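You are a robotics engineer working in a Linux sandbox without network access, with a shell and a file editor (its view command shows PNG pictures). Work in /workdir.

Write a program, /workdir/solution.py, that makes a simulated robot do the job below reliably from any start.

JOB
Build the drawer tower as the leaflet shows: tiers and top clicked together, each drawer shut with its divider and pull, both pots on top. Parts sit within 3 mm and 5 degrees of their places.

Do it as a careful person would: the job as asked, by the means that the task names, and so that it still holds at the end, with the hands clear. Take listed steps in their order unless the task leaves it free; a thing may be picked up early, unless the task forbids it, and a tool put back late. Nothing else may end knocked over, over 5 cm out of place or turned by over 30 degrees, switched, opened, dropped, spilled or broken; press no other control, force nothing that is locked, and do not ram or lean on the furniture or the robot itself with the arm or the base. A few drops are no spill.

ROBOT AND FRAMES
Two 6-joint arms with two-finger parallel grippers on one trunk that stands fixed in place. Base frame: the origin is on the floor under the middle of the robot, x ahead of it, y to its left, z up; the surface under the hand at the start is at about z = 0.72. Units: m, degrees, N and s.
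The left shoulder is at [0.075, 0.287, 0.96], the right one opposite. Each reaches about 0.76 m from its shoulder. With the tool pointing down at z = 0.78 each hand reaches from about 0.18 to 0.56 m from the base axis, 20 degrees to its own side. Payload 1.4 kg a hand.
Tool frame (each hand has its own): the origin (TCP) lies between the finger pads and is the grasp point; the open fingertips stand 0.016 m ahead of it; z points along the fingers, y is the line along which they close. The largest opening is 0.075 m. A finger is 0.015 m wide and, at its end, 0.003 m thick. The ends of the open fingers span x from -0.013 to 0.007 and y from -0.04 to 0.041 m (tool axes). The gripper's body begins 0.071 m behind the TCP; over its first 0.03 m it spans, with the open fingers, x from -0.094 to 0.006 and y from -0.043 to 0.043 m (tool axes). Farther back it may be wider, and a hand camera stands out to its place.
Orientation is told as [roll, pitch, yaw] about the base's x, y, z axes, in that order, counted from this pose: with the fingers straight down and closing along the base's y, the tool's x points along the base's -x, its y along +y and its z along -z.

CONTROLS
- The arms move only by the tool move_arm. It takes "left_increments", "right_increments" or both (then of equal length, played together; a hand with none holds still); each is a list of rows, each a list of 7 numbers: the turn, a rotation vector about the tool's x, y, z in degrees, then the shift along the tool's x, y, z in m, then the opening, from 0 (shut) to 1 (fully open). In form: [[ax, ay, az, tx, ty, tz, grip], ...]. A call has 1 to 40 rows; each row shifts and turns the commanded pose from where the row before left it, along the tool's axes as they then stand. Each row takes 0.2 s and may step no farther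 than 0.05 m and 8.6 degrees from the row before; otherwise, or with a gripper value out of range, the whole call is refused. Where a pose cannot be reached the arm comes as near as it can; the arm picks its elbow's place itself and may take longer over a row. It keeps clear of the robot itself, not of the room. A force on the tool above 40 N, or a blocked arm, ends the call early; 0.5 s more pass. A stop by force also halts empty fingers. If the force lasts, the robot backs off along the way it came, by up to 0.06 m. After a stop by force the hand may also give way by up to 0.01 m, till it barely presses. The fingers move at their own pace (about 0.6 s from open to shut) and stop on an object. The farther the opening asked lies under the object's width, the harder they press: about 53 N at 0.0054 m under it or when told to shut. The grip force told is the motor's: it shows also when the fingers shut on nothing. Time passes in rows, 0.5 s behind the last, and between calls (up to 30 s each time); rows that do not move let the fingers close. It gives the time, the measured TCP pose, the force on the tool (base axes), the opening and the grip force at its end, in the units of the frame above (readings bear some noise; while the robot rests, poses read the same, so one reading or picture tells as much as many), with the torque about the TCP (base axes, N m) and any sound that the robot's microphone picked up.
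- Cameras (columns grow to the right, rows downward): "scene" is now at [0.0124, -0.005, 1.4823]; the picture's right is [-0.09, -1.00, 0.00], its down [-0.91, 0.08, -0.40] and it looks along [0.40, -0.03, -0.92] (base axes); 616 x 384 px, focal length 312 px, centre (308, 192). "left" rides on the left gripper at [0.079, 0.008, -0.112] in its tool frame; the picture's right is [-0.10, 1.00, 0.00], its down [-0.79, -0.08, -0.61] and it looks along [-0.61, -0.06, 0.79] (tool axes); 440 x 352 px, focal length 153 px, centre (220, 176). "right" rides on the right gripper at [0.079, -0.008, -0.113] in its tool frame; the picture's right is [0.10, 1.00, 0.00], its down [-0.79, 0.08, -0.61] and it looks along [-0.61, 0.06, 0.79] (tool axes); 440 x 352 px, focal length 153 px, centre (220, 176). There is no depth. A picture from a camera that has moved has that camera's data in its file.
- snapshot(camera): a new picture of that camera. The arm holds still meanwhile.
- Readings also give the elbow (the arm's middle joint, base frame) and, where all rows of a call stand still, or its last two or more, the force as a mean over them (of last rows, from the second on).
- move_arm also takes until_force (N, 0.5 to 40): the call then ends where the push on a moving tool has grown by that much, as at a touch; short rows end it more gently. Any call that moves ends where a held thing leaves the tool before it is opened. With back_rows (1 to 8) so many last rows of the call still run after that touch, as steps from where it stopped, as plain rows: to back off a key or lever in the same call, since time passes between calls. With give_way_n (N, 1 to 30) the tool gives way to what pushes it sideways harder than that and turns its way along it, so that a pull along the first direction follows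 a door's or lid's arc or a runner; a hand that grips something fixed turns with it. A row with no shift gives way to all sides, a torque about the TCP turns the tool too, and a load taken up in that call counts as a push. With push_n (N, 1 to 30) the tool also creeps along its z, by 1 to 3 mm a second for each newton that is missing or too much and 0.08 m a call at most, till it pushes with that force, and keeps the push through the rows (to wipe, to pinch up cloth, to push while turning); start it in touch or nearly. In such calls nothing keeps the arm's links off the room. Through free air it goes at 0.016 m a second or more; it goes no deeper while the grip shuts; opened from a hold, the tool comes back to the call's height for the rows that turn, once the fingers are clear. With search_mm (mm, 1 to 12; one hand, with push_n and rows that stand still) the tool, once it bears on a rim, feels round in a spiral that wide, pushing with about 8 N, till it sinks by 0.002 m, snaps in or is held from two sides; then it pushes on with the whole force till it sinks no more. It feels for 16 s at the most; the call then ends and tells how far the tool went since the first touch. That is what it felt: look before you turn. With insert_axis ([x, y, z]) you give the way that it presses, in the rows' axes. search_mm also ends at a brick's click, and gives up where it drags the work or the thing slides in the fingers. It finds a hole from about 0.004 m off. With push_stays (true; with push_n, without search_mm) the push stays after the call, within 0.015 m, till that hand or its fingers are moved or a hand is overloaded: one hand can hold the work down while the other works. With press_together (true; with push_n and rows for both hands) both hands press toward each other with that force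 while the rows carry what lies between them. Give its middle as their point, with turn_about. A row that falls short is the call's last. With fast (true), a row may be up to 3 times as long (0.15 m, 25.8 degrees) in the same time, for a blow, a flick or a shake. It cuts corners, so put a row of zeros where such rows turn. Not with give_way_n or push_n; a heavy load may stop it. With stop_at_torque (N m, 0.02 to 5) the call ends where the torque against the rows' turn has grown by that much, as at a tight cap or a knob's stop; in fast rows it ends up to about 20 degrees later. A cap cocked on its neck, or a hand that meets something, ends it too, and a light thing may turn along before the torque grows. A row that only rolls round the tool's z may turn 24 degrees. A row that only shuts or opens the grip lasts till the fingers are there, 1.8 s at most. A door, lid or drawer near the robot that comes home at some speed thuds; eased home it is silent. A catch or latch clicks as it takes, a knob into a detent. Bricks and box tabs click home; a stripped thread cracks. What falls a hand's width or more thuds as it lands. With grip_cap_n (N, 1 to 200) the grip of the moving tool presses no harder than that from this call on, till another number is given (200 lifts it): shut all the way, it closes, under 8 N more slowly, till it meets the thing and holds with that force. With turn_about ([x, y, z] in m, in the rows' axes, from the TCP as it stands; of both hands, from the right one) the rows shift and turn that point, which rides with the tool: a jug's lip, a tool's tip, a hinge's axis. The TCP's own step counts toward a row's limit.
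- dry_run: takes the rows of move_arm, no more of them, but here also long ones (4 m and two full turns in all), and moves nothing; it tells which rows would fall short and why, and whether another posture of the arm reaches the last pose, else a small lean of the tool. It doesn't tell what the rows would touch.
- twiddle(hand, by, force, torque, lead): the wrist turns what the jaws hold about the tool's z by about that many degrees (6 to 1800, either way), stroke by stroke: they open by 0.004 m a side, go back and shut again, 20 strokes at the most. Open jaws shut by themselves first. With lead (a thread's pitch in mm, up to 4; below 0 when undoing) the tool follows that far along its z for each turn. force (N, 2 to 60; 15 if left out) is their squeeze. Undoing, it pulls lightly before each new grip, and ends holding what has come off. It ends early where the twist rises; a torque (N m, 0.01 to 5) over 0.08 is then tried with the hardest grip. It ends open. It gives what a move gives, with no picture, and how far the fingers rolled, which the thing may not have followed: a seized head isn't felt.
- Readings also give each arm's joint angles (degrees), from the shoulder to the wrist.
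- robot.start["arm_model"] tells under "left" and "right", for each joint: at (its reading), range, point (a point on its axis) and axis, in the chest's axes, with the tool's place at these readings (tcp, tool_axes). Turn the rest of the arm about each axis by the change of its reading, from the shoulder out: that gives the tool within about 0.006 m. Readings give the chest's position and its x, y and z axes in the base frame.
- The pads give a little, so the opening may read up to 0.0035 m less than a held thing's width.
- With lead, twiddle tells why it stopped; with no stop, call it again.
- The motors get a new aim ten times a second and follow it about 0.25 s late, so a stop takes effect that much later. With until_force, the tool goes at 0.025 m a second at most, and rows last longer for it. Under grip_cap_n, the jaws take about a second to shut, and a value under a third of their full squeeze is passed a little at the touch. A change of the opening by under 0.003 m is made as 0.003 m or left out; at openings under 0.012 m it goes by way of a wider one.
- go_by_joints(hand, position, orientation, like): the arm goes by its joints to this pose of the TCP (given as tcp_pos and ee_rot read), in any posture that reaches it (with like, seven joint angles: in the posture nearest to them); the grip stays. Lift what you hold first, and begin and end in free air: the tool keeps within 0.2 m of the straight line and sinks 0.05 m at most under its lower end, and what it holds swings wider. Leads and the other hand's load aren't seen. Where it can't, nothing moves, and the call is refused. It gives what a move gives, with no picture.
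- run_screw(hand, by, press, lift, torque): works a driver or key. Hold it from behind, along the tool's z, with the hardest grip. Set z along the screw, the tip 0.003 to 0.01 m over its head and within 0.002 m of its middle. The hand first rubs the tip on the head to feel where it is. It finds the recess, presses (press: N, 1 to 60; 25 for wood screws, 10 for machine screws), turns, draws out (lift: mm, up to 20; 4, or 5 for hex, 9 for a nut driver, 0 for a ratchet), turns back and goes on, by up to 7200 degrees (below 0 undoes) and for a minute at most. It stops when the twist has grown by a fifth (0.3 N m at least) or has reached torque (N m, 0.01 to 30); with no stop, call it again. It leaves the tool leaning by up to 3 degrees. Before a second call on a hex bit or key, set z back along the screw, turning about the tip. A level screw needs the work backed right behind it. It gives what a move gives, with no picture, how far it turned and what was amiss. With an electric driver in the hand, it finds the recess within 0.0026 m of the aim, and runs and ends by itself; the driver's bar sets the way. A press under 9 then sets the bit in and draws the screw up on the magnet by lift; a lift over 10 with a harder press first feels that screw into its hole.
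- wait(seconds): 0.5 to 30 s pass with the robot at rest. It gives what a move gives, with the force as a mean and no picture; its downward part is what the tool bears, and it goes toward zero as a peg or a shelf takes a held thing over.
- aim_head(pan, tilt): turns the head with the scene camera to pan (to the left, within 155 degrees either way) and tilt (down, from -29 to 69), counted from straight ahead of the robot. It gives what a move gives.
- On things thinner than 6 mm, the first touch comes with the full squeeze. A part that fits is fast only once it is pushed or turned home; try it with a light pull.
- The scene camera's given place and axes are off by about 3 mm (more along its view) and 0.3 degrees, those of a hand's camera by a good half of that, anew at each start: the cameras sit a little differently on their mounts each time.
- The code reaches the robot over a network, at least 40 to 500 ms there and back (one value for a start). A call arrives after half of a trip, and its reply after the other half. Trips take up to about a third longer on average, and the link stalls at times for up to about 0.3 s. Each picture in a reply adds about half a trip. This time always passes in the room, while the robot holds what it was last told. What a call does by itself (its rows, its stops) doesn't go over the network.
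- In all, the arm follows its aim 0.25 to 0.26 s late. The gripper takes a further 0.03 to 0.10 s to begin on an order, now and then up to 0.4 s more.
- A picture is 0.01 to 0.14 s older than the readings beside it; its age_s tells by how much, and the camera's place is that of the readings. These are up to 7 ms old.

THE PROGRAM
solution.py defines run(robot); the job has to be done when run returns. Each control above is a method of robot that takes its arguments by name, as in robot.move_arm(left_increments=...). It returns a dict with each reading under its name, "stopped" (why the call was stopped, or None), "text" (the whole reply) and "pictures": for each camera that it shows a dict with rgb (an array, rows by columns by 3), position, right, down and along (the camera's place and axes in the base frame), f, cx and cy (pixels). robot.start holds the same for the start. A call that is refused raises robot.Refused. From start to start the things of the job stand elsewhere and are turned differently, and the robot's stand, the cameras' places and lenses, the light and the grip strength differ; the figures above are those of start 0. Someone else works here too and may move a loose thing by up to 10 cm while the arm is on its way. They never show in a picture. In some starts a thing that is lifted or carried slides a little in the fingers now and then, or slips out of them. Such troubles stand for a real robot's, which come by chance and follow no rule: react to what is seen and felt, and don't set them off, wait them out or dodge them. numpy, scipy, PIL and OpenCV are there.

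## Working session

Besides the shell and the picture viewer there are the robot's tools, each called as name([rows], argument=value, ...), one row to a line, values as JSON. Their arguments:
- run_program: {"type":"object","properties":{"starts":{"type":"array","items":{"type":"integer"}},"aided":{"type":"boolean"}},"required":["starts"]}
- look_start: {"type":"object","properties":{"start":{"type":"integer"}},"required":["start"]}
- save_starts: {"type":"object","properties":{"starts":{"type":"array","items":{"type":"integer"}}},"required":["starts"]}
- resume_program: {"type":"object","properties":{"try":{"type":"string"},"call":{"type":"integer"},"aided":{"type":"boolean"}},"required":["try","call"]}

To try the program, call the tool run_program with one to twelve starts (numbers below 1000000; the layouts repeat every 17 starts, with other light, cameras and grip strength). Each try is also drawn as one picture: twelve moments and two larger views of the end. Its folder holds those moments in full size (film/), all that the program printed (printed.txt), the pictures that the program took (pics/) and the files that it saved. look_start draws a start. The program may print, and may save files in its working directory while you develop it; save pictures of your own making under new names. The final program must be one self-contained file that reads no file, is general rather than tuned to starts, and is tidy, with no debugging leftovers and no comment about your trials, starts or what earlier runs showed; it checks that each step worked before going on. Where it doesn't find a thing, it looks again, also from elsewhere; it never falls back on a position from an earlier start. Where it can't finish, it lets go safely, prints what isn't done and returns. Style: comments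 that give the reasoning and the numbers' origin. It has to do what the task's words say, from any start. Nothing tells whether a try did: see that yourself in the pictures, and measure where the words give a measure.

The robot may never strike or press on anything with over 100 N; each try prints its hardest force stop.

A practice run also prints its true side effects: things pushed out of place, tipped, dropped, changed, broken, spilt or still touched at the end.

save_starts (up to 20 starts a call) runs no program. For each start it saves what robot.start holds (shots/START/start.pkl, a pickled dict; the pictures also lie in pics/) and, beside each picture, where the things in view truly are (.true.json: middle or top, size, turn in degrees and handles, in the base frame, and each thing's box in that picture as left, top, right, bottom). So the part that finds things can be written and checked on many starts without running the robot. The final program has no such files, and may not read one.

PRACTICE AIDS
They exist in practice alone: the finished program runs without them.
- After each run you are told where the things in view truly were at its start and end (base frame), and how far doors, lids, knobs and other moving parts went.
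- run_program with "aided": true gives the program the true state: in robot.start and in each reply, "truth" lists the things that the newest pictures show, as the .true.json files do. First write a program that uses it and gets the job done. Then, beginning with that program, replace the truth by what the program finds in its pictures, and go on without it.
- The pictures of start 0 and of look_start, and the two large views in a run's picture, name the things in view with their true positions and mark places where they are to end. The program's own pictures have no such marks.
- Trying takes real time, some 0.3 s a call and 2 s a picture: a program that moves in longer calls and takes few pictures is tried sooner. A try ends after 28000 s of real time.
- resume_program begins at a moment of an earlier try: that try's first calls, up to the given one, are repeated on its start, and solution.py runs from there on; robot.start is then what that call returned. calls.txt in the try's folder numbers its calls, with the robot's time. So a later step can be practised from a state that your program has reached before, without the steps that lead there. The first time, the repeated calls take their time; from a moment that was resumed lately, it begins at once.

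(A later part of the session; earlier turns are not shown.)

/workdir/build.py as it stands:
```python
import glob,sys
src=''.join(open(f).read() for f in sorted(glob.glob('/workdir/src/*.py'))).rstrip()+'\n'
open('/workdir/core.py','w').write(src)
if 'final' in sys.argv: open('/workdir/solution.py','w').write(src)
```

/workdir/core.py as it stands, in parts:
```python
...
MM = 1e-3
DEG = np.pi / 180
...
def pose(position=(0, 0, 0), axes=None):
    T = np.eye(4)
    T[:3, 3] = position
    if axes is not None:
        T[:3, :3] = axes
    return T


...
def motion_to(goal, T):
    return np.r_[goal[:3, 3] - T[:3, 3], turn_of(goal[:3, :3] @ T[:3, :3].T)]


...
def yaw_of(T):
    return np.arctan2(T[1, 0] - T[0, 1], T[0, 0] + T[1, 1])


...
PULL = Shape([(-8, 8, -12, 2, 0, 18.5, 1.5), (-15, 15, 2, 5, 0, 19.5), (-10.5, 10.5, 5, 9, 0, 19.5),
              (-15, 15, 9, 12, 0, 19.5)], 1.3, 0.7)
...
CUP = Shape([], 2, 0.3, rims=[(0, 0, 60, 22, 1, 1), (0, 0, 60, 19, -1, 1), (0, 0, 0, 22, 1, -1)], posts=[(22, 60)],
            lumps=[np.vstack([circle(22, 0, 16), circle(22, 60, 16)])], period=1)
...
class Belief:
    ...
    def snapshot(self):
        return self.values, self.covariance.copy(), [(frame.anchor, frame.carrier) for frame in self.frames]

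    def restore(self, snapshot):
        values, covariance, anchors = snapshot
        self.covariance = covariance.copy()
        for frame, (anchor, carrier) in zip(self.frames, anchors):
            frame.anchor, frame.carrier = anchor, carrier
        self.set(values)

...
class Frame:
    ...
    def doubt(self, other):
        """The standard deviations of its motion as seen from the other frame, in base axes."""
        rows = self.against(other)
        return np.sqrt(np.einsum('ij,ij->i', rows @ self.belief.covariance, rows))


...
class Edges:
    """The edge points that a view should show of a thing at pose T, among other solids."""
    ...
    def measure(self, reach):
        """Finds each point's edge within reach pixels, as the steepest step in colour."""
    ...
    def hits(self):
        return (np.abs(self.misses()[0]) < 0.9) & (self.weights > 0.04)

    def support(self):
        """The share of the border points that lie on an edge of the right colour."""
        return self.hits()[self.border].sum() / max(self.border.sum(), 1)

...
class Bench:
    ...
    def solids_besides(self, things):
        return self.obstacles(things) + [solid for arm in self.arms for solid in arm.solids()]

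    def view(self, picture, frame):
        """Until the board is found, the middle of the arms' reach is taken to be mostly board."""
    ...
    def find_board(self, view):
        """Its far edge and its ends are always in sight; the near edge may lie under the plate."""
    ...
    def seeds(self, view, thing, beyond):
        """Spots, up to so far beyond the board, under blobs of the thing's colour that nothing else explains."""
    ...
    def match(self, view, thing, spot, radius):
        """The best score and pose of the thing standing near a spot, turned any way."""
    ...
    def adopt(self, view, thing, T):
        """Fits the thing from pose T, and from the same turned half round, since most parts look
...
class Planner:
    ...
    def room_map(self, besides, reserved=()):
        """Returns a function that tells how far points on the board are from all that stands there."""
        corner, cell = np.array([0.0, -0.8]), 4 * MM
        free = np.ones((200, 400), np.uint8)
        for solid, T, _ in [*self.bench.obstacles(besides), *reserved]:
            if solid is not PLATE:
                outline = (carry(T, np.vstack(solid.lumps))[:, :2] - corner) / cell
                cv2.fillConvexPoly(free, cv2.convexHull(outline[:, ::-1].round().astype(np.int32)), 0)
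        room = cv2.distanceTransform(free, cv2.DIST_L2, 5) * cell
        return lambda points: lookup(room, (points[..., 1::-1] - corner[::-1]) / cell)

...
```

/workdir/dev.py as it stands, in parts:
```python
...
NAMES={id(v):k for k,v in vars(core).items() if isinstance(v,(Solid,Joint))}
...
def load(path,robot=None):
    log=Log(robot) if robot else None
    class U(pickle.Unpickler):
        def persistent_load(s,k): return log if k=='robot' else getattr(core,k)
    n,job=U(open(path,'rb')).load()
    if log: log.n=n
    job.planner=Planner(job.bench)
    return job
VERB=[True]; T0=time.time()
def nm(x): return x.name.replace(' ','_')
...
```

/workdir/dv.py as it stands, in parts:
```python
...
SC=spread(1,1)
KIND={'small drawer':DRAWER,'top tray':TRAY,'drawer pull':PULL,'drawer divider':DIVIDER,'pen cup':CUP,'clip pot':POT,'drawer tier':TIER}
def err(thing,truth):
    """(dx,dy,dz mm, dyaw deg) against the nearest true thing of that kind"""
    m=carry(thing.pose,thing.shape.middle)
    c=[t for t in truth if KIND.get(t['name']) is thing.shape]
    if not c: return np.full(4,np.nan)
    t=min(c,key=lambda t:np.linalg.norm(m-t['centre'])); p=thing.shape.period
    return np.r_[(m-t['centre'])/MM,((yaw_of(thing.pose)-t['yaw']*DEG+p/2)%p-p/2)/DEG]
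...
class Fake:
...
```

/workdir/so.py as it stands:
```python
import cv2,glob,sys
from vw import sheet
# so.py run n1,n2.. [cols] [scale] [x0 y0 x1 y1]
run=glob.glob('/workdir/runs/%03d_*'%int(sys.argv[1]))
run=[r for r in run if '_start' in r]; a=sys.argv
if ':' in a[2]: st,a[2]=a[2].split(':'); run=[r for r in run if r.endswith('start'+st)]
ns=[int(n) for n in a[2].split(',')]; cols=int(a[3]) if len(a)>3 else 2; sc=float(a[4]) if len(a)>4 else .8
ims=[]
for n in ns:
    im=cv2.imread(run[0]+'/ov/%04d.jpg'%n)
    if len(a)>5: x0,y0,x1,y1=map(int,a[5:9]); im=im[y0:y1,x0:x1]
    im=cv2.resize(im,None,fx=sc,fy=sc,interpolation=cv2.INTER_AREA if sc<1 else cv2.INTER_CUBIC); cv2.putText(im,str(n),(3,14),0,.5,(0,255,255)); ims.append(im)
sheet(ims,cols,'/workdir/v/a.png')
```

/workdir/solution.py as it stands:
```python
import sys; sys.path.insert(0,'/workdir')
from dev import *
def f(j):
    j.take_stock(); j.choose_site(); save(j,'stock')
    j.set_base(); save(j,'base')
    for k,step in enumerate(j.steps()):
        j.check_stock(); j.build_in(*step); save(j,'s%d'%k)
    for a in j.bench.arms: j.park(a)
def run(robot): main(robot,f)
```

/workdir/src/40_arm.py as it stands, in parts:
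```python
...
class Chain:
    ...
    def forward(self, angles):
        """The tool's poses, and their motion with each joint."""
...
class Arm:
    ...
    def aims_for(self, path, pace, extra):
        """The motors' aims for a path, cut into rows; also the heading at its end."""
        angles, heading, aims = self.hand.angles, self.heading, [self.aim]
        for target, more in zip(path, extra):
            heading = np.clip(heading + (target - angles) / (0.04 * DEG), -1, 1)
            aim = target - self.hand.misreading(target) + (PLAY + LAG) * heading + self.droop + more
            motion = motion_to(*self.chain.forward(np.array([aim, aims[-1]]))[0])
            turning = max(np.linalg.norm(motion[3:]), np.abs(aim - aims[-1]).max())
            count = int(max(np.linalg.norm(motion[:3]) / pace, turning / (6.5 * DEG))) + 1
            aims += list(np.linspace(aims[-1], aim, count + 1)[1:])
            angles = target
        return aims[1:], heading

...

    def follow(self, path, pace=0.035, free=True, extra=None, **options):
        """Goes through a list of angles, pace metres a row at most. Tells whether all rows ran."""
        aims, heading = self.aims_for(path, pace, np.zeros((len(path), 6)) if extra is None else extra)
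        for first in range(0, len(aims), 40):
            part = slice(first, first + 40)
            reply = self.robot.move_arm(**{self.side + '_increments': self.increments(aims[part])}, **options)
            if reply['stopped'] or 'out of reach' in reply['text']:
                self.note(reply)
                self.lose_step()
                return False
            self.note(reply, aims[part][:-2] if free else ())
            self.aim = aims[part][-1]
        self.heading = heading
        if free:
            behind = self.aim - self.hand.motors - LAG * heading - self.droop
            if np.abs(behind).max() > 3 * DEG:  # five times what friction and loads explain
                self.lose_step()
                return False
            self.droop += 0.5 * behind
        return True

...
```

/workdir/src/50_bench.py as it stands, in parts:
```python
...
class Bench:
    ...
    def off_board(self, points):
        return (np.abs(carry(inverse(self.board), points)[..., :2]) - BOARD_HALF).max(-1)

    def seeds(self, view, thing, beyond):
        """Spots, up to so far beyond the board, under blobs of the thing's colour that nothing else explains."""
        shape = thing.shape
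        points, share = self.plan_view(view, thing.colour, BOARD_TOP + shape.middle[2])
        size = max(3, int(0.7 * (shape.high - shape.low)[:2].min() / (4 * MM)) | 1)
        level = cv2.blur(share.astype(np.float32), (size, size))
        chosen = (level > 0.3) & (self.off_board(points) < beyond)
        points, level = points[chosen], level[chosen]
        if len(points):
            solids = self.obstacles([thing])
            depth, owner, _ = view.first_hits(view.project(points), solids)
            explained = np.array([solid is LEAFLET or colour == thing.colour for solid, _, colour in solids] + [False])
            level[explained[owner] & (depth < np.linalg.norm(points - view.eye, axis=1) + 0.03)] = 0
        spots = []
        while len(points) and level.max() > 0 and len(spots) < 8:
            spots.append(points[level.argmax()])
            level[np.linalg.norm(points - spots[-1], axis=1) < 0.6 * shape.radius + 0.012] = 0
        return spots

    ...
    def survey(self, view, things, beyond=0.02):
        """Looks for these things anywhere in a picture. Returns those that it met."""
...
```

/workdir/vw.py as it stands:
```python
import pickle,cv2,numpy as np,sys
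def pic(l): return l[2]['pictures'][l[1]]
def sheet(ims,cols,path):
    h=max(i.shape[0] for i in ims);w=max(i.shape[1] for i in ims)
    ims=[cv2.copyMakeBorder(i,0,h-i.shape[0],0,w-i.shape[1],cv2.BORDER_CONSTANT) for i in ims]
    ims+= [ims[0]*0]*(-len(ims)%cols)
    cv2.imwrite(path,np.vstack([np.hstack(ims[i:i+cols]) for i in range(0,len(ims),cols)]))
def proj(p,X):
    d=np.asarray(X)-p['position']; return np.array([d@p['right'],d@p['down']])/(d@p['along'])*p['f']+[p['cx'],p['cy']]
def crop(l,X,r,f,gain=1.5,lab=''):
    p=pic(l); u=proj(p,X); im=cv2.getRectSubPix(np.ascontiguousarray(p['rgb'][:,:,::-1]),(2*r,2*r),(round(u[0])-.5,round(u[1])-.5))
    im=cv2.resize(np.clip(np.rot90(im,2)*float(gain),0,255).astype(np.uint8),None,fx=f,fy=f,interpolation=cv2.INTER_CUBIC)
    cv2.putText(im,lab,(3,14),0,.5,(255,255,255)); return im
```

```bash
cd /workdir && python3 - <<'E'
import re
p='src/40_arm.py'; s=open(p).read()
old=s[s.index("            motion = motion_to(*self.chain.forward(np.array([aim, aims[-1]]))[0])"):s.index("            angles = target\n")]
new='''            speeds = np.einsum('kij,j->ki', self.chain.forward(np.linspace(aims[-1], aim, 12))[1], aim - aims[-1])
            shift, turning = np.linalg.norm(speeds.reshape(-1, 2, 3), axis=2).max(0)
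            count = int(max(shift / pace, max(turning, np.abs(aim - aims[-1]).max()) / (7.5 * DEG))) + 1
            aims += list(np.linspace(aims[-1], aim, count + 1)[1:])
'''
s=s.replace(old,new).replace("pace=0.035, free","pace=0.04, free")
open(p,'w').write(s)
E
python3 build.py; cat dv.py; cat runs/022_start1/log.txt | head -30
```

```text
"""dev helpers on top of core"""
from core import *
import pickle,time,json
from vw import sheet,pic
np.set_printoptions(precision=2,suppress=True,linewidth=170)
SC=spread(1,1)
KIND={'small drawer':DRAWER,'top tray':TRAY,'drawer pull':PULL,'drawer divider':DIVIDER,'pen cup':CUP,'clip pot':POT,'drawer tier':TIER}
def err(thing,truth):
    """(dx,dy,dz mm, dyaw deg) against the nearest true thing of that kind"""
    m=carry(thing.pose,thing.shape.middle)
    c=[t for t in truth if KIND.get(t['name']) is thing.shape]
    if not c: return np.full(4,np.nan)
    t=min(c,key=lambda t:np.linalg.norm(m-t['centre'])); p=thing.shape.period
    return np.r_[(m-t['centre'])/MM,((yaw_of(thing.pose)-t['yaw']*DEG+p/2)%p-p/2)/DEG]
def overlay(view,sets,f=3,gain=1.4,crop=True,flip=True):
    im=cv2.resize(np.clip(view.rgb[:,:,::-1]*gain,0,255).astype(np.uint8),None,fx=f,fy=f,interpolation=cv2.INTER_CUBIC); U=[]
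    for e in sets:
        u=e.drawn(e.thing.pose)[0]; U.append(u)
        for (x,y),b,h in zip(((u+.5)*f-.5).round().astype(int),e.border,e.hits()):
            if x>=0 and y>=0: im[y:y+1+(f>2)*b,x:x+1+(f>2)*b]=(0,0,255) if not h else (0,255,0) if b else (255,255,0)
    if crop and U:
        U=np.vstack(U); lo=np.maximum((U.min(0)-8)*f,0).astype(int); hi=((U.max(0)+8)*f).astype(int); im=im[lo[1]:hi[1],lo[0]:hi[0]]
    return np.ascontiguousarray(np.rot90(im,2)) if flip else im
def edges_of(b,view,things):
    out=[]
    for t in things:
        e=Edges(view,t,t.pose,b.solids_besides([t]))
        if len(e): e.measure(1); out.append(e)
    return out
class Fake:
    def __init__(s,start): s.start=start
 survey n=3 15 wanted; not met: ['drawer']
  look 5 0.8s teal_tier:163/0.97/0.95 purple_tier:71/0.97/0.88 top_tray:24/0.83/0.85
Traceback (most recent call last):
  File "/workdir/dev.py", line 75, in main
    try: f(job or Job(log))
         ~^^^^^^^^^^^^^^^^^
  File "solution.py", line 4, in f
    j.take_stock(); j.choose_site(); save(j,'stock')
    ~~~~~~~~~~~~^^
  File "/workdir/core.py", line 1407, in take_stock
    self.calibrate(arm)
    ~~~~~~~~~~~~~~^^^^^
  File "/workdir/core.py", line 1418, in calibrate
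    for _ in self.visit(options, 6):
             ~~~~~~~~~~^^^^^^^^^^^^
  File "/workdir/core.py", line 1396, in visit
    self.travel(arm, angles)
    ~~~~~~~~~~~^^^^^^^^^^^^^
  File "/workdir/core.py", line 1334, in travel
    self.go(arm, angles, opening)
    ~~~~~~~^^^^^^^^^^^^^^^^^^^^^^
  File "/workdir/core.py", line 1342, in go
    if not arm.follow(path):
           ~~~~~~~~~~^^^^^^
  File "/workdir/core.py", line 806, in follow
    reply = self.robot.move_arm(**{self.side + '_increments': self.increments(aims[part])}, **options)
  File "/workdir/dev.py", line 9, in call
    r=getattr(s.r,name)(**kw); s.n+=1
```

run_program(starts=[1], aided=true)

```text
start 1: the program ran to its end; ended at 87 s after 29 calls; force stops 0; side effects: tower drawer2 is still touched; picture: runs/023_start1/film.png
truly, at the start (base frame, m): drawer tier middle [0.428, -0.024, 0.751], turned -89.0 degrees; drawer pull middle [0.296, -0.273, 0.736], turned 97.0 degrees; small drawer middle [0.311, 0.165, 0.743], turned 35.0 degrees; drawer divider middle [0.491, -0.323, 0.741], turned -89.0 degrees; drawer pull middle [0.199, -0.228, 0.736], turned -104.0 degrees; small drawer middle [0.255, -0.084, 0.743], turned -85.0 degrees; drawer divider middle [0.439, -0.324, 0.741], turned -89.0 degrees; drawer divider middle [0.387, -0.325, 0.741], turned -89.0 degrees; drawer pull middle [0.308, -0.373, 0.736], turned 168.0 degrees; small drawer middle [0.226, 0.316, 0.743], turned 169.0 degrees; pen cup middle [0.286, -0.184, 0.756], turned -69.0 degrees; clip pot middle [0.31, 0.048, 0.743], turned 12.0 degrees; drawer tier middle [0.466, 0.338, 0.751], turned 29.0 degrees; drawer tier middle [0.492, 0.112, 0.751], turned 84.0 degrees; top tray middle [0.486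, -0.184, 0.736], turned 37.0 degrees; work board middle [0.358, -0.026, 0.727], turned -89.0 degrees
truly, at the end (base frame, m): drawer tier middle [0.428, -0.024, 0.751], turned -89.0 degrees; drawer pull middle [0.296, -0.273, 0.735], turned 97.0 degrees; small drawer middle [0.311, 0.165, 0.743], turned 35.0 degrees; drawer divider middle [0.491, -0.323, 0.74], turned -89.0 degrees; drawer pull middle [0.199, -0.228, 0.735], turned -104.0 degrees; small drawer middle [0.251, 0.143, 0.778], turned -88.0 degrees; drawer divider middle [0.439, -0.324, 0.74], turned -89.0 degrees; drawer divider middle [0.387, -0.325, 0.74], turned -89.0 degrees; drawer pull middle [0.308, -0.373, 0.735], turned 168.0 degrees; small drawer middle [0.226, 0.316, 0.743], turned 169.0 degrees; pen cup middle [0.286, -0.184, 0.755], turned -69.0 degrees; clip pot middle [0.311, 0.048, 0.742], turned 12.0 degrees; drawer tier middle [0.466, 0.338, 0.751], turned 29.0 degrees; drawer tier middle [0.492, 0.112, 0.751], turned 84.0 degrees; top tray middle [0.486, -0.184, 0.736], turned 37.0 degrees; work board middle [0.358, -0.026, 0.727], turned -89.0 degrees
Traceback (most recent call last):
  File "/workdir/core.py", line 1361, in slide
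    raise Setback('a straight move fell short')
core.Setback: a straight move fell short
```

```bash
cd /workdir && cat runs/023_start1/log.txt | cut -c1-220 | grep -v '^    '; ls runs/023_start1/ov; tail -12 runs/023_start1/calls.txt | cut -c1-200
```

```text
 survey n=3 15 wanted; not met: ['drawer']
  look 5 1.3s teal_tier:136/0.99/0.95 purple_tier:115/0.97/0.98 pink_tier:11/0.91/0.90 drawer:159/0.89/0.77
  look 7 0.1s drawer:67/1.00/0.92 pink_tier:132/0.99/0.99 teal_tier:53/0.98/0.91 purple_tier:36/0.83/0.91
  look 9 0.1s teal_tier:141/1.00/0.94 purple_tier:40/0.93/0.96 drawer:50/1.00/0.86
  look 12 0.9s top_tray:134/1.00/0.94 purple_tier:41/0.90/0.94 teal_tier:47/0.94/0.59
  look 14 0.1s top_tray:164/0.80/0.85
  look 16 0.1s drawer:137/1.00/0.99 purple_tier:42/0.90/0.88 teal_tier:67/0.96/0.97
 survey n=18 1 wanted; not met: []
== checkpoint stock call 18 t=66 real 67
  look 20 0.0s purple_tier:136/0.82/0.89 top_tray:155/0.83/0.89
 grasp drawer left [-8. 58. 31.] x [-1.  0.  0.] w 2.0 n=25
 put_down drawer [0.25 0.15]
  look 28 0.1s teal_tier:165/0.95/0.94 purple_tier:67/0.76/0.84 top_tray:17/1.00/0.94 drawer:127/1.00/0.95
Traceback (most recent call last):
  File "/workdir/dev.py", line 75, in main
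  File "solution.py", line 5, in f
  File "/workdir/core.py", line 1608, in set_base
  File "/workdir/dev.py", line 61, in g
  File "/workdir/core.py", line 1511, in put_down
  File "/workdir/core.py", line 1361, in slide
core.Setback: a straight move fell short
0005.jpg
0007.jpg
0009.jpg
0012.jpg
0014.jpg
0016.jpg
0020.jpg
0028.jpg
18 66.2 s snapshot
19 74.7 s move_arm
20 74.8 s snapshot
21 77.3 s move_arm
22 78.1 s move_arm
23 79.0 s move_arm
24 79.9 s move_arm
25 81.1 s move_arm
26 82.6 s move_arm
27 85.6 s move_arm
28 85.7 s snapshot
29 87.2 s move_arm
```

```bash
cd /workdir && sed -n 1508,1513p core.py; python3 - <<'E'
import pickle,numpy as np
c=pickle.load(open('runs/023_start1/calls.pkl','rb'))
for n,name,kw,r in c[-6:]:
    print(n,name,{k:(len(v) if isinstance(v,list) else v) for k,v in kw.items()}, r.get('left_tcp_pos'), r.get('left_ee_rot'), r.get('left_joint angles'), r.get('left_wrist_force'))
print(c[-1][3]['text'])
print(np.array(c[-1][2]['left_increments']))
E
```

```text
        self.travel_to(arm, lifted(goal, 0.025) @ inverse(thing.local))
        self.watch(arm)
        tool = goal @ inverse(thing.local)
        self.slide(arm, lifted(tool, 0.006))
        self.slide(arm, lifted(tool, -0.002), free=False)
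        T = thing.pose
24 move_arm {'left_increments': 1} [0.3187, -0.0632, 0.7629] [0.2, 2.9, -83.6] [57.6, 63.2, 0.0, 58.6, 60.7, 91.5, -26.0] [-6.0, 8.7, 0.0]
25 move_arm {'left_increments': 1} [0.3194, -0.0645, 0.7628] [0.3, 2.6, -83.6] [57.6, 63.1, 0.0, 58.7, 60.3, 91.4, -26.0] [2.1, -3.2, 0.1]
26 move_arm {'left_increments': 4} [0.3199, -0.0635, 0.7908] [0.3, 2.6, -83.5] [57.4, 60.8, 0.0, 56.7, 64.7, 91.4, -26.1] [-0.2, 1.6, -2.6]
27 move_arm {'left_increments': 11} [0.3114, 0.1591, 0.7944] [-1.3, 2.6, -87.2] [36.7, 25.7, 0.0, 119.1, 37.9, 91.2, -50.4] [-0.8, -1.0, 8.2]
28 snapshot {'camera': 'left'} None None None None
29 move_arm {'left_increments': 3} [0.312, 0.1592, 0.7932] [-1.3, 2.6, -87.1] [36.6, 25.9, 0.0, 119.1, 37.6, 91.2, -50.4] [-3.0, 2.0, 23.7]
clock: 87.2
left_tcp_pos: [0.312, 0.1592, 0.7932]
left_ee_rot: [-1.3, 2.6, -87.1]
left_wrist_force: [-3.0, 2.0, 23.7]
left_wrist_torque: [-0.98, 0.37, -0.03]
left_gripper_width: 0.002
left_grasp_force: 59.0
left_joint angles: [36.6, 25.9, 0.0, 119.1, 37.6, 91.2, -50.4]
left_elbow: [0.169, 0.2191, 1.1969]
right_tcp_pos: [0.2503, -0.4311, 1.0078]
right_ee_rot: [-3.8, -4.9, 1.4]
right_wrist_force: [2.1, 0.0, 0.6]
right_wrist_torque: [-0.03, -0.06, 0.04]
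right_gripper_width: 0.075
right_grasp_force: 0.0
right_joint angles: [-28.5, -6.2, 0.0, 103.6, 76.5, 90.8, -29.8]
right_elbow: [0.0522, -0.296, 1.222]
left joints allow a turn about the tool's z of: [60.0, -180.0]
chest position: [-0.0004, -0.0, 0.96]
chest axes: [[1.0, 0.0, 0.0003], [0.0, 1.0, 0.0001], [-0.0003, -0.0001, 1.0]]
head pan, tilt: [-2.7, 65.8]
[[-3.32460961e-01  8.55834767e-02  5.48646838e-02  1.11535992e-03
   1.55842021e-03  4.64723425e-03  0.00000000e+00]
 [-1.25430461e-01  1.45611528e-01 -8.39515245e-03  5.00756783e-04
   5.07167704e-04  9.40441389e-03  0.00000000e+00]
 [-3.66092738e-02  3.67494415e-02 -2.42926663e-02  1.58186097e-04
   2.19064823e-04  9.48663910e-03  0.00000000e+00]]
```

```bash
cd /workdir && cat > bel.py <<'E'
# bel.py RUN ck : belief vs truth at a checkpoint
from dev import *
run=[r for r in glob.glob('runs/%03d_*'%int(sys.argv[1].split(':')[0])) if ':' not in sys.argv[1] or r.endswith('start'+sys.argv[1].split(':')[1])][0]
j=load(run+'/ck_%s.pkl'%sys.argv[2])
for t in j.bench.things: print('%-12s'%t.name,int(t.found),int(t.examined),int(t.built),t.pose[:3,3].round(3),'%.0f'%(yaw_of(t.pose)/DEG),(t.doubt(None)/SC).round(1))
print(j.bench.board[:2,3],yaw_of(j.bench.board)/DEG,j.site[:2,3])
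E
sed -i 's/np.set_printoptions(precision=2/np.set_printoptions(precision=3/' dv.py; python3 bel.py 23 stock; python3 so.py 23 28 1 1; ls runs/023_start1/pics | head -30
```

```text
purple tier  1 0 0 [ 0.426 -0.024  0.726] -89 [1.2 1.2 0.1 0.  0.  0.2]
pink tier    1 0 0 [0.465 0.338 0.726] 28 [1.8 1.4 0.1 0.  0.  0.2]
teal tier    1 0 0 [0.49  0.112 0.726] 84 [1.4 1.3 0.1 0.  0.  0.2]
top tray     1 0 0 [ 0.483 -0.183  0.726] 37 [1.3 1.3 0.1 0.  0.  0.2]
drawer       1 0 0 [ 0.252 -0.083  0.726] -85 [1.2 1.2 0.1 0.  0.  0.2]
drawer       1 0 0 [0.224 0.317 0.726] 169 [1.7 1.3 0.1 0.  0.  0.2]
drawer       1 0 0 [0.566 0.241 0.726] 1 [1.7 1.6 0.1 0.  0.  0.6]
clip pot     1 0 0 [0.308 0.049 0.726] 12 [1.3 1.2 0.1 0.  0.  1.2]
pen cup      1 0 0 [ 0.284 -0.183  0.726] -0 [1.3 1.2 0.1 0.  0.  0.1]
divider      1 0 0 [ 0.492 -0.327  0.726] 92 [1.5 1.4 0.1 0.  0.  0.7]
divider      1 0 0 [ 0.439 -0.327  0.726] 92 [1.5 1.4 0.1 0.  0.  0.7]
divider      1 0 0 [ 0.387 -0.328  0.726] 91 [1.5 1.4 0.1 0.  0.  0.8]
pull         1 0 0 [ 0.203 -0.231  0.726] 25 [1.3 1.3 0.1 0.  0.  1.8]
pull         1 0 0 [ 0.291 -0.274  0.726] -139 [1.4 1.3 0.1 0.  0.  1.9]
pull         1 0 0 [ 0.308 -0.377  0.726] 44 [1.5 1.4 0.1 0.  0.  1.5]
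[ 0.354 -0.027] 1.5074386596679688 [ 0.35 -0.04]
000_left.json
000_left.png
000_right.json
000_right.png
000_scene.json
000_scene.png
004_scene.json
004_scene.png
007_left.json
007_left.png
010_left.json
010_left.png
012_left.json
012_left.png
016_right.json
016_right.png
019_right.json
019_right.png
021_right.json
021_right.png
024_scene.json
024_scene.png
027_left.json
027_left.png
037_left.json
037_left.png
```

View /workdir/v/a.png

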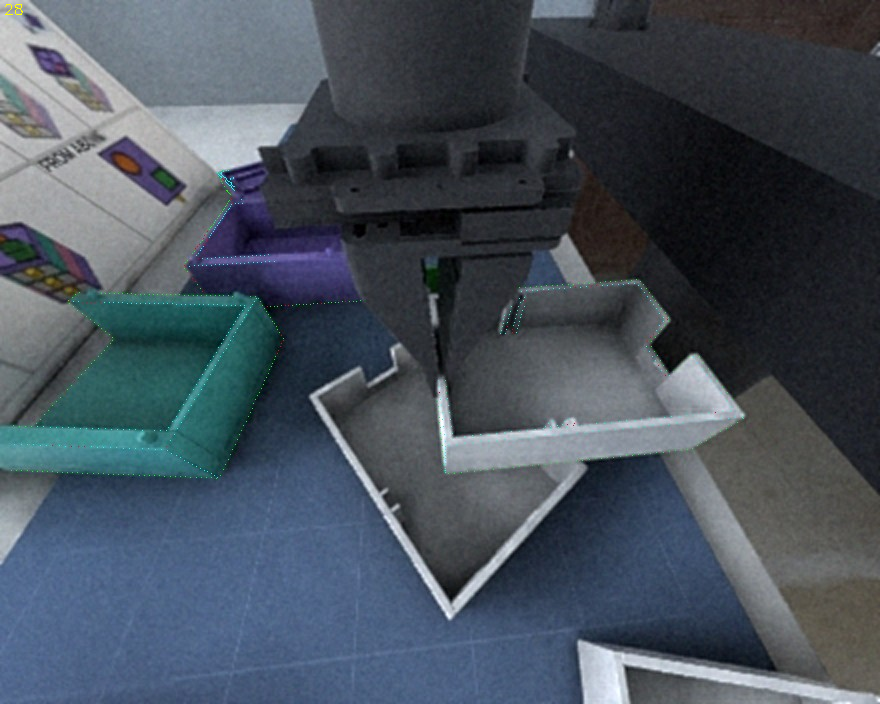

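```bash
cd /workdir && python3 - <<'E'
import cv2,numpy as np
a=cv2.imread('runs/023_start1/pics/024_scene.png'); cv2.imwrite('v/a.png',cv2.resize(a,None,fx=2,fy=2,interpolation=cv2.INTER_CUBIC))
E
cat t3.py | head -50; ls shots | head -50
```

```text
from dv import *
import glob
rows={}
for d in sorted(glob.glob('shots/*'),key=lambda d:int(d[6:])):
    st=pickle.load(open(d+'/start.pkl','rb')); b=Bench(Fake(st))
    tr=json.load(open(d+'/pics/000_scene.true.json'))['things']
    tiers=sorted([t for t in tr if t['name']=='drawer tier'],key=lambda t:t['centre'][1])
    if len(tiers)<3: continue
    sol=[]
    for t in tr:
        if t['name'] in KIND:
            c={'small drawer':'grey','top tray':'purple','drawer pull':'yellow','drawer divider':'blue','pen cup':'orange','clip pot':'green'}.get(t['name']) or ['purple','teal','pink'][tiers.index(t)]
            sol.append((KIND[t['name']],upright(*t['centre'][:2],.726,t['yaw']*DEG),c))
        elif t['name']=='work board': sol.append((Solid([box(-450,450,-175,175,-6,0)]),upright(*t['centre'][:2],.726,t['yaw']*DEG),'board'))
    sol+=[s for a in b.arms for s in a.solids()]+b.fixed
    for cam,fr in(('scene',b.head),('left',b.arms[0].camera),('right',b.arms[1].camera)):
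        v=View(st['pictures'][cam],fr); H,W=v.rgb.shape[:2]
        px=np.mgrid[0:W:2,0:H:2].reshape(2,-1).T; dep,own,_=v.first_hits(px.astype(float),sol)
        sm=cv2.GaussianBlur(v.rgb,(0,0),.7)[px[:,1],px[:,0]]; lg=np.log(sm+4); ch=np.c_[lg[:,0]-lg[:,1],lg[:,2]-lg[:,1]]
        col=np.array([c or '' for _,_,c in sol]+[''])[own]
        r={}
        for c in COLOURS:
            m=(col==c)
            if c not in('board','grey'): m&=np.linalg.norm(ch-COLOURS[c],axis=1)<.45*np.linalg.norm(COLOURS[c])+.1
            if c=='board': m&=np.linalg.norm(ch-COLOURS[c],axis=1)<.2
            if m.sum()>25: r[c]=np.r_[np.median(ch[m],0),np.median(sm[m,1])]
        rows[d[6:],cam]=r
for cam in('scene','left','right'):
    R=[r for (s,c),r in rows.items() if c==cam and 'board' in r]
    B=np.array([r['board'] for r in R]); print(cam,len(R),'board',B.mean(0),B.std(0),B.min(0),B.max(0))
    for c in COLOURS:
        X=np.array([np.r_[r[c][:2]-r['board'][:2]+COLOURS['board'],r[c][2]/r['board'][2]] for r in R if c in r])
        if len(X) and c!='board': print('   %-7s'%c,len(X),COLOURS[c],X.mean(0),X.std(0),X.min(0),X.max(0))
0
1
10
100
101
102
103
104
105
106
107
108
109
11
110
111
112
113
114
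115
116
117
118
119
12
13
14
15
16
2
3
4
5
6
7
8
9
```

View /workdir/v/a.png

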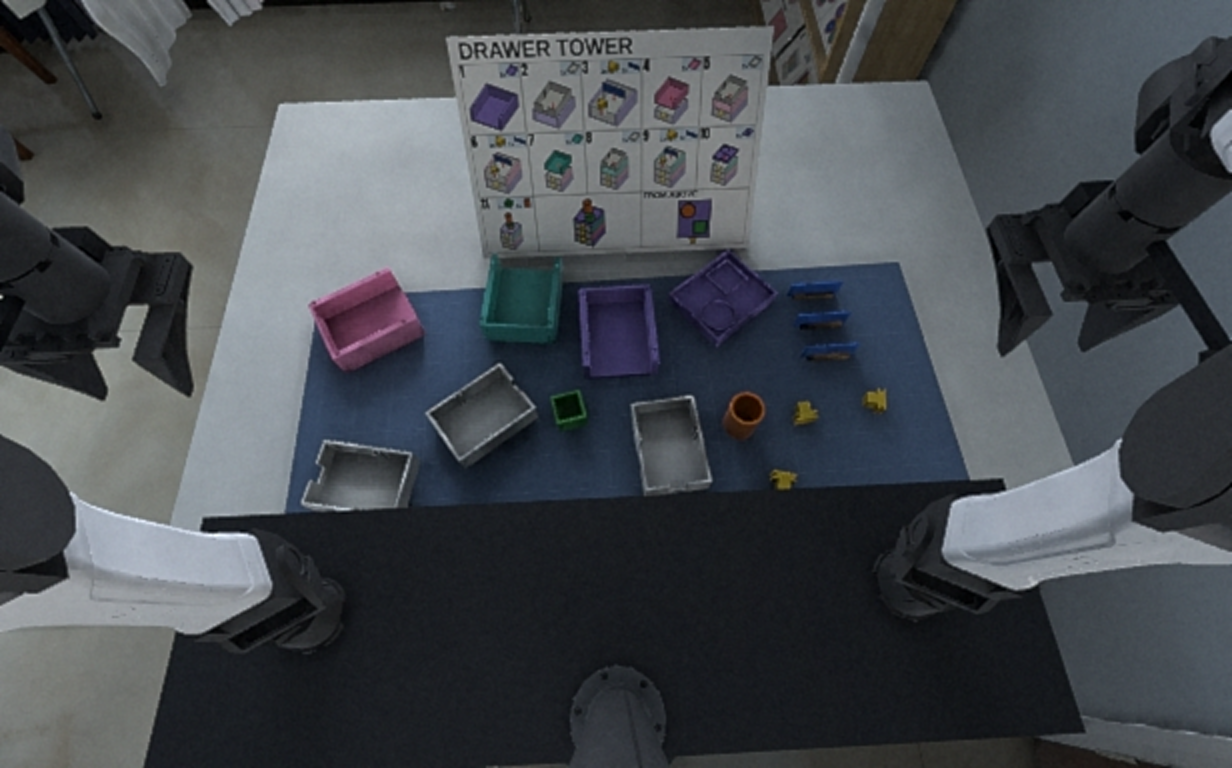

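```bash
cd /workdir && cat > t6.py <<'E'
from dev import *
from PIL import Image
def loadpic(p):
    d=json.load(open(p+'.json')); d['rgb']=np.array(Image.open(p+'.png').convert('RGB')); return d
if __name__=='__main__':
    st=pickle.load(open('shots/1/start.pkl','rb')); b=Bench(Fake(st))
    for a in b.arms: a.solids=lambda:[]
    p=loadpic('runs/023_start1/pics/004_scene'); print({k:v for k,v in p.items() if k!='rgb'})
    v=b.view(p,b.head); b.find_board(v); print(b.light[b.head])
    th=b.drawers[0]
    for s in b.seeds(v,th,0.02):
        sc,T=b.match(v,th,s,0.4*th.shape.radius+.008); print(s,sc,T[:3,3],yaw_of(T)/DEG)
    cv2.imwrite('v/a.png',cv2.resize((v.share['grey']*255).astype(np.uint8),None,fx=2,fy=2))
E
python3 t6.py
```

```text
{'position': [0.0137, -0.0028, 1.4832], 'right': [-0.0469, -0.9989, 0.0], 'down': [-0.9108, 0.0428, -0.4106], 'along': [0.4102, -0.0193, -0.9118], 'f': 293.1, 'cx': 308.0, 'cy': 192.0, 'age_s': 0.109}
(array([-0.027,  0.05 ], dtype=float32), np.float32(44.860634))
[0.396 0.444 0.743] 0.30083622847754393 [0.411 0.478 0.726] 0.0
[0.536 0.448 0.743] 0.2001216325832078 [0.562 0.427 0.726] -152.0
[ 0.236 -0.08   0.743] 0.9837057472381854 [ 0.256 -0.084  0.726] -85.42372881355935
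[ 0.548 -0.492  0.743] 0.22197192533238277 [ 0.516 -0.508  0.726] 171.8181818181818
[ 0.368 -0.496  0.743] 0.3357789849664835 [ 0.398 -0.516  0.726] -90.00000000000001
[ 0.244 -0.5    0.743] 0.31389376363057603 [ 0.234 -0.533  0.726] -180.0
[0.232 0.44  0.743] 0.37502975643694225 [0.227 0.477 0.726] 0.0
[ 0.308 -0.496  0.743] 0.2713872737170365 [ 0.303 -0.515  0.726] -88.16326530612247
```

View /workdir/v/a.png

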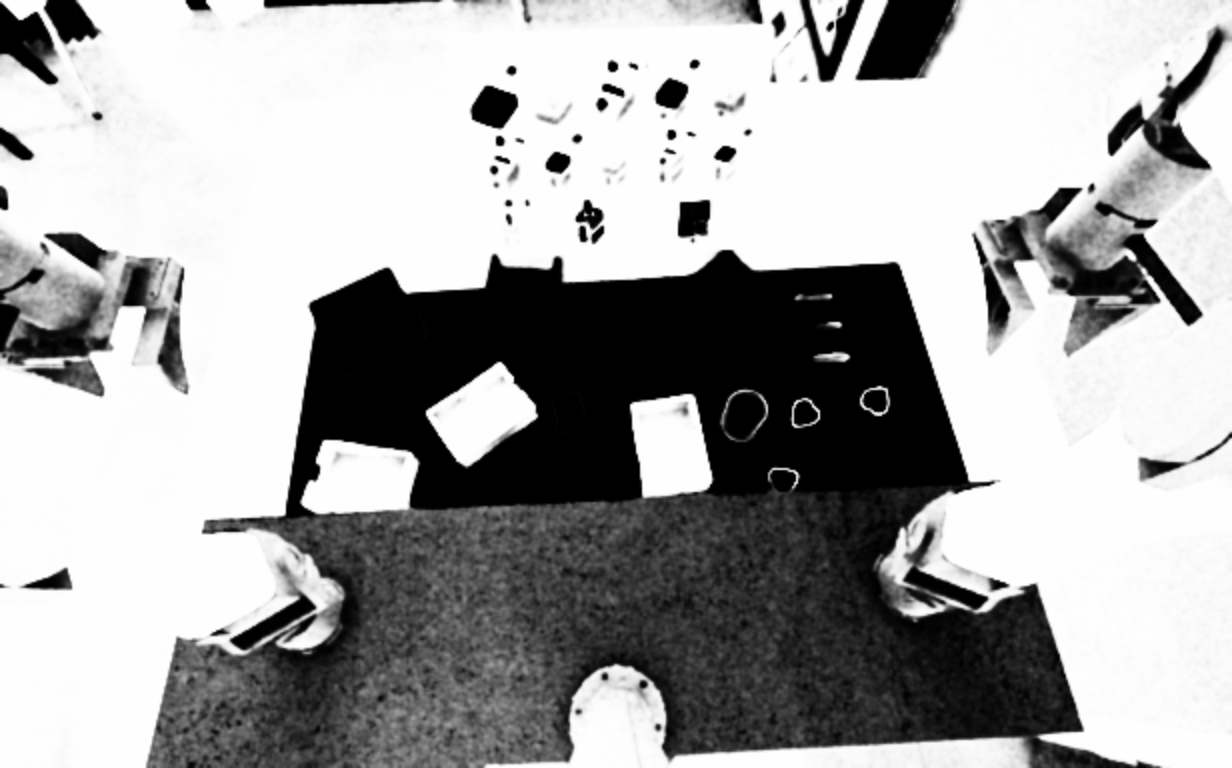

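```bash
cd /workdir && python3 - <<'E'
p='src/50_bench.py'; s=open(p).read()
old=s[s.index("        size = max(3, int(0.7 * (shape.high"):s.index("        points, level = points[chosen], level[chosen]")]
new='''        outside = self.off_board(points)
        share[outside > -0.005] *= 1 - share[(outside > 0.01) & (outside < 0.08)].mean() ** 0.5  # the table may have that colour
        size = max(3, int(0.7 * (shape.high - shape.low)[:2].min() / (4 * MM)) | 1)
        level = cv2.blur(share.astype(np.float32), (size, size))
        chosen = (level > 0.3) & (outside < beyond)
'''
s=s.replace(old,new)
open(p,'w').write(s)
E
python3 build.py; python3 t6.py; cat > t7.py <<'E'
from dev import *
VERB[0]=False
Bench.survey=Bench.survey.__closure__[[type(c.cell_contents).__name__=='function' and c.cell_contents.__name__=='survey' for c in Bench.survey.__closure__].index(True)].cell_contents
for d in sorted(glob.glob('shots/*'),key=lambda d:int(d[6:])):
    st=pickle.load(open(d+'/start.pkl','rb')); b=Bench(Fake(st)); t0=time.time()
    tr=json.load(open(d+'/pics/000_scene.true.json'))['things']
    v=b.view(st['pictures']['scene'],b.head); b.find_board(v); met=b.survey(v,b.things,float(sys.argv[1]))
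    bad=[(nm(t),err(t,tr).round(),t.pose[:2,3]) for t in met if not np.abs(err(t,tr)[:3]).max()<12 or (t.shape not in(PULL,CUP) and abs(err(t,tr)[3])>8)]
    print(d[6:],len(met),'/',sum(t['name'] in KIND for t in tr),'%.1fs'%(time.time()-t0),[nm(t) for t in b.things if t not in met],bad)
E
python3 t7.py 0.12
```

```text
{'position': [0.0137, -0.0028, 1.4832], 'right': [-0.0469, -0.9989, 0.0], 'down': [-0.9108, 0.0428, -0.4106], 'along': [0.4102, -0.0193, -0.9118], 'f': 293.1, 'cx': 308.0, 'cy': 192.0, 'age_s': 0.109}
(array([-0.027,  0.05 ], dtype=float32), np.float32(44.860634))
[ 0.236 -0.08   0.743] 0.9837057472381854 [ 0.256 -0.084  0.726] -85.42372881355935
[0.216 0.312 0.743] 0.9084894843507056 [0.225 0.312 0.726] 170.1818181818182
[0.316 0.156 0.743] 0.8654741737076104 [0.312 0.165 0.726] 32.14285714285714
[ 0.292 -0.068  0.743] 0.8072551502441967 [ 0.259 -0.085  0.726] -82.10526315789475
[0.292 0.208 0.743] 0.5294543253127499 [0.301 0.178 0.726] 32.14285714285714
[0.248 0.36  0.743] 0.48615408222075307 [0.23  0.329 0.726] -6.792452830188662
[0.24  0.26  0.743] 0.3836504184379785 [0.24  0.294 0.726] -96.42857142857144
[ 0.276 -0.124  0.743] 0.5180665906072961 [ 0.259 -0.091  0.726] -75.78947368421055
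0 15 / 15 17.9s [] [('teal_tier', array([-31.,  44.,  -0.,  77.]), array([0.448, 0.133])), ('pull', array([-13.,  -1.,  -0., 127.]), array([ 0.26 , -0.418]))]
1 14 / 15 15.8s ['divider'] [('teal_tier', array([ -9.,  43.,   0., -88.]), array([0.483, 0.155])), ('divider', array([ 1., 13.,  0.,  3.]), array([ 0.44 , -0.311]))]
2 13 / 15 14.0s ['drawer', 'drawer'] [('teal_tier', array([ 21.,  37.,  -0., -90.]), array([0.518, 0.186]))]
3 14 / 15 10.2s ['pink_tier'] [('clip_pot', array([ 2.,  7., -0., 17.]), array([ 0.36, -0.03]))]
4 13 / 15 18.3s ['pink_tier', 'divider'] [('divider', array([  5.,  -0.,  -0., -15.]), array([ 0.48 , -0.221]))]
5 14 / 15 15.7s ['divider'] []
6 13 / 15 12.7s ['divider', 'divider'] [('divider', array([ 12.,  28.,   0., -80.]), array([ 0.501, -0.282]))]
7 15 / 15 17.2s [] []
8 13 / 15 11.5s ['divider', 'divider'] []
9 15 / 15 7.4s [] [('clip_pot', array([-2.,  1.,  0., 12.]), array([0.454, 0.074]))]
10 15 / 15 13.5s [] [('top_tray', array([ -8., -11.,   1.,  90.]), array([ 0.499, -0.191]))]
11 15 / 15 16.4s [] [('pink_tier', array([20., -1., -0., 89.]), array([0.652, 0.356]))]
12 15 / 15 16.6s [] [('top_tray', array([-16., -11.,   1., -91.]), array([ 0.498, -0.171])), ('pink_tier', array([-13.,  -5.,   0., -89.]), array([0.513, 0.323])), ('drawer', array([ -4.,   3.,   1., 180.]), array([0.331, 0.228]))]
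13 15 / 15 9.3s [] [('top_tray', array([  -5.,   -3.,    1., -180.]), array([ 0.535, -0.229])), ('divider', array([  5., -14.,  -0.,  12.]), array([ 0.477, -0.386]))]
14 14 / 15 10.3s ['top_tray'] []
15 13 / 15 13.9s ['drawer', 'drawer'] [('pink_tier', array([ -4.,   1.,  -0., 179.]), array([0.578, 0.298]))]
16 14 / 15 11.3s ['clip_pot'] [('pink_tier', array([ 26.,  24.,   0., 174.]), array([0.491, 0.467])), ('divider', array([-12.,  -8.,  -0.,  28.]), array([ 0.475, -0.207]))]
100 14 / 15 11.9s ['drawer'] [('pink_tier', array([-10.,  -1.,  -0., -80.]), array([0.572, 0.296]))]
101 13 / 15 13.6s ['top_tray', 'pen_cup'] []
102 15 / 15 16.2s [] [('teal_tier', array([ -8.,   5.,   0., -90.]), array([0.471, 0.094]))]
103 15 / 15 11.2s [] [('teal_tier', array([-18.,  37.,   0., -86.]), array([0.474, 0.149])), ('divider', array([10.,  9., -0., 28.]), array([ 0.501, -0.314]))]
104 11 / 15 7.9s ['pink_tier', 'top_tray', 'drawer', 'pen_cup'] []
105 13 / 15 11.7s ['teal_tier', 'drawer'] [('pink_tier', array([-45., -22.,  -0., 178.]), array([0.489, 0.224]))]
106 15 / 15 16.4s [] [('pink_tier', array([ -7.,  -5.,   0., 180.]), array([0.535, 0.406]))]
107 15 / 15 17.5s [] [('divider', array([ 3., 21., -0.,  1.]), array([ 0.435, -0.251]))]
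108 15 / 15 9.3s [] [('top_tray', array([ -2.,   2.,   0., 179.]), array([ 0.528, -0.145])), ('divider', array([ 5., 30., -0.,  3.]), array([ 0.442, -0.28 ]))]
109 14 / 15 9.5s ['pull'] [('drawer', array([-24., -14.,   1.,  85.]), array([0.198, 0.385])), ('divider', array([-10.,  -0.,   0.,  14.]), array([ 0.475, -0.28 ]))]
110 14 / 15 12.8s ['divider'] []
111 14 / 15 8.7s ['pink_tier'] [('clip_pot', array([-5.,  2., -0., 12.]), array([0.451, 0.075]))]
112 12 / 15 12.9s ['divider', 'divider', 'divider'] [('purple_tier', array([  25., -183.,    0.,   -4.]), array([ 0.507, -0.182])), ('top_tray', array([-12., 177.,   1.,   4.]), array([ 0.495, -0.003]))]
113 14 / 15 12.5s ['pink_tier'] []
114 14 / 15 13.5s ['pen_cup'] [('pink_tier', array([  0., -15.,  -0., -88.]), array([0.526, 0.313])), ('teal_tier', array([ 2., 25., -0.,  0.]), array([0.493, 0.206]))]
115 15 / 15 10.7s [] []
116 13 / 15 14.9s ['top_tray', 'pull'] [('pink_tier', array([-28., -15.,  -0., 179.]), array([0.501, 0.385])), ('drawer', array([  2.,  -4.,   1., 180.]), array([ 0.34 , -0.037])), ('clip_pot', array([ 3., -1., -0., -9.]), array([0.337, 0.159]))]
117 14 / 15 8.7s ['pull'] [('top_tray', array([  -9.,  -31.,    1., -157.]), array([ 0.568, -0.285])), ('pink_tier', array([-14., -12.,  -0.,  90.]), array([0.568, 0.285])), ('divider', array([  1.,   2.,  -0., -10.]), array([ 0.586, -0.377]))]
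118 14 / 15 7.6s ['top_tray'] [('clip_pot', array([ -3.,  -6.,   0., -12.]), array([0.303, 0.135]))]
119 14 / 15 14.5s ['drawer'] [('divider', array([-0.,  6., -0., -9.]), array([ 0.48, -0.36]))]
```

```bash
cd /workdir && cat > t8.py <<'E'
from dev import *
VERB[0]=False
rows=[]
for d in sorted(glob.glob('shots/*'),key=lambda d:int(d[6:]))[int(sys.argv[1])::2]:
    st=pickle.load(open(d+'/start.pkl','rb')); b=Bench(Fake(st))
    tr=json.load(open(d+'/pics/000_scene.true.json'))['things']
    v=b.view(st['pictures']['scene'],b.head); b.find_board(v)
    for th in b.tiers+[b.tray,b.drawers[0],b.pot,b.cup,b.dividers[0],b.pulls[0]]:
        for s in b.seeds(v,th,.12):
            sc,T=b.match(v,th,s,0.4*th.shape.radius+.008)
            if sc<.35: continue
            snap=b.belief.snapshot()
            if b.adopt(v,th,T):
                e=Edges(v,th,th.pose,b.solids_besides([th])); e.measure(1); full=Edges(v,th,th.pose,[]); er=err(th,tr)
                ok=np.abs(er[:3]).max()<8 and (th.shape in(PULL,CUP) or abs(er[3])<10)
                rows.append((d[6:],NAMES[id(th.shape)],ok,sc,e.support(),e.hits().mean(),len(e)/len(full),e.hits()[e.border].sum()/full.border.sum()))
            b.belief.restore(snap); th.found=False
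pickle.dump(rows,open('t8_%s.pkl'%sys.argv[1],'wb'))
E
(OMP_NUM_THREADS=1 python3 t8.py 0 & OMP_NUM_THREADS=1 python3 t8.py 1; wait); python3 - <<'E'
import pickle,numpy as np
np.set_printoptions(precision=2,suppress=True,linewidth=170)
R=pickle.load(open('t8_0.pkl','rb'))+pickle.load(open('t8_1.pkl','rb'))
for k in sorted({r[1] for r in R}):
    for ok in (True,False):
        X=np.array([r[3:] for r in R if r[1]==k and r[2]==ok])
        if len(X): print(k,ok,len(X),'score',np.percentile(X[:,0],[0,10,50,90,100]),'sup',np.percentile(X[:,1],[0,10,50,90,100]),'hits',np.percentile(X[:,2],[0,10,50,90,100]),'whole',np.percentile(X[:,4],[0,10,50,90,100]))
E
```

```text
CUP True 60 score [0.46 0.57 0.75 0.89 0.92] sup [0.85 0.89 0.98 1.   1.  ] hits [0.82 0.9  0.96 0.99 1.  ] whole [0.13 0.73 0.96 1.   1.  ]
CUP False 6 score [0.44 0.48 0.55 0.79 0.83] sup [0.89 0.9  0.98 0.99 0.99] hits [0.86 0.88 0.97 1.   1.  ] whole [0.69 0.7  0.77 0.99 0.99]
DIVIDER True 124 score [0.39 0.57 0.75 0.88 1.01] sup [0.55 0.72 0.86 0.97 1.  ] hits [0.62 0.76 0.89 0.97 1.  ] whole [0.19 0.42 0.7  0.91 0.98]
DIVIDER False 59 score [0.37 0.45 0.62 0.85 0.96] sup [0.54 0.62 0.82 0.95 0.97] hits [0.43 0.61 0.84 0.94 0.97] whole [0.16 0.3  0.62 0.92 0.95]
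DRAWER True 140 score [0.49 0.74 0.9  0.96 1.  ] sup [0.75 0.87 0.97 1.   1.  ] hits [0.76 0.88 0.94 0.98 0.99] whole [0.46 0.67 0.94 0.99 1.  ]
DRAWER False 75 score [0.36 0.47 0.56 0.74 1.05] sup [0.54 0.57 0.7  0.94 1.  ] hits [0.38 0.55 0.67 0.92 0.96] whole [0.28 0.4  0.59 0.83 0.99]
POT True 50 score [0.39 0.5  0.63 0.74 0.76] sup [0.68 0.79 0.91 0.97 1.  ] hits [0.76 0.82 0.93 0.97 0.99] whole [0.68 0.79 0.91 0.97 1.  ]
POT False 14 score [0.41 0.44 0.53 0.64 0.73] sup [0.74 0.76 0.88 0.96 0.99] hits [0.82 0.83 0.92 0.97 0.98] whole [0.74 0.76 0.88 0.96 0.99]
PULL True 94 score [0.5  0.74 0.84 0.91 1.03] sup [0.62 0.73 0.86 0.97 1.  ] hits [0.6  0.68 0.82 0.94 1.  ] whole [0.2  0.62 0.84 0.97 1.  ]
PULL False 14 score [0.73 0.75 0.83 0.91 1.08] sup [0.78 0.84 0.9  0.95 1.  ] hits [0.75 0.76 0.84 0.96 0.98] whole [0.15 0.6  0.86 0.95 1.  ]
TIER True 145 score [0.45 0.6  0.89 0.99 1.1 ] sup [0.57 0.85 0.95 0.99 1.  ] hits [0.65 0.87 0.94 0.98 1.  ] whole [0.2  0.43 0.75 0.98 1.  ]
TIER False 248 score [0.35 0.4  0.57 0.84 1.09] sup [0.48 0.57 0.68 0.96 1.  ] hits [0.32 0.5  0.64 0.93 1.  ] whole [0.06 0.22 0.55 0.77 1.  ]
TRAY True 39 score [0.39 0.61 0.78 0.86 0.99] sup [0.67 0.82 0.95 0.98 1.  ] hits [0.53 0.85 0.93 0.97 0.99] whole [0.09 0.35 0.71 0.96 0.98]
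TRAY False 139 score [0.35 0.42 0.54 0.67 0.95] sup [0.52 0.58 0.75 0.9  1.  ] hits [0.29 0.38 0.5  0.68 0.94] whole [0.09 0.46 0.69 0.88 1.  ]
```

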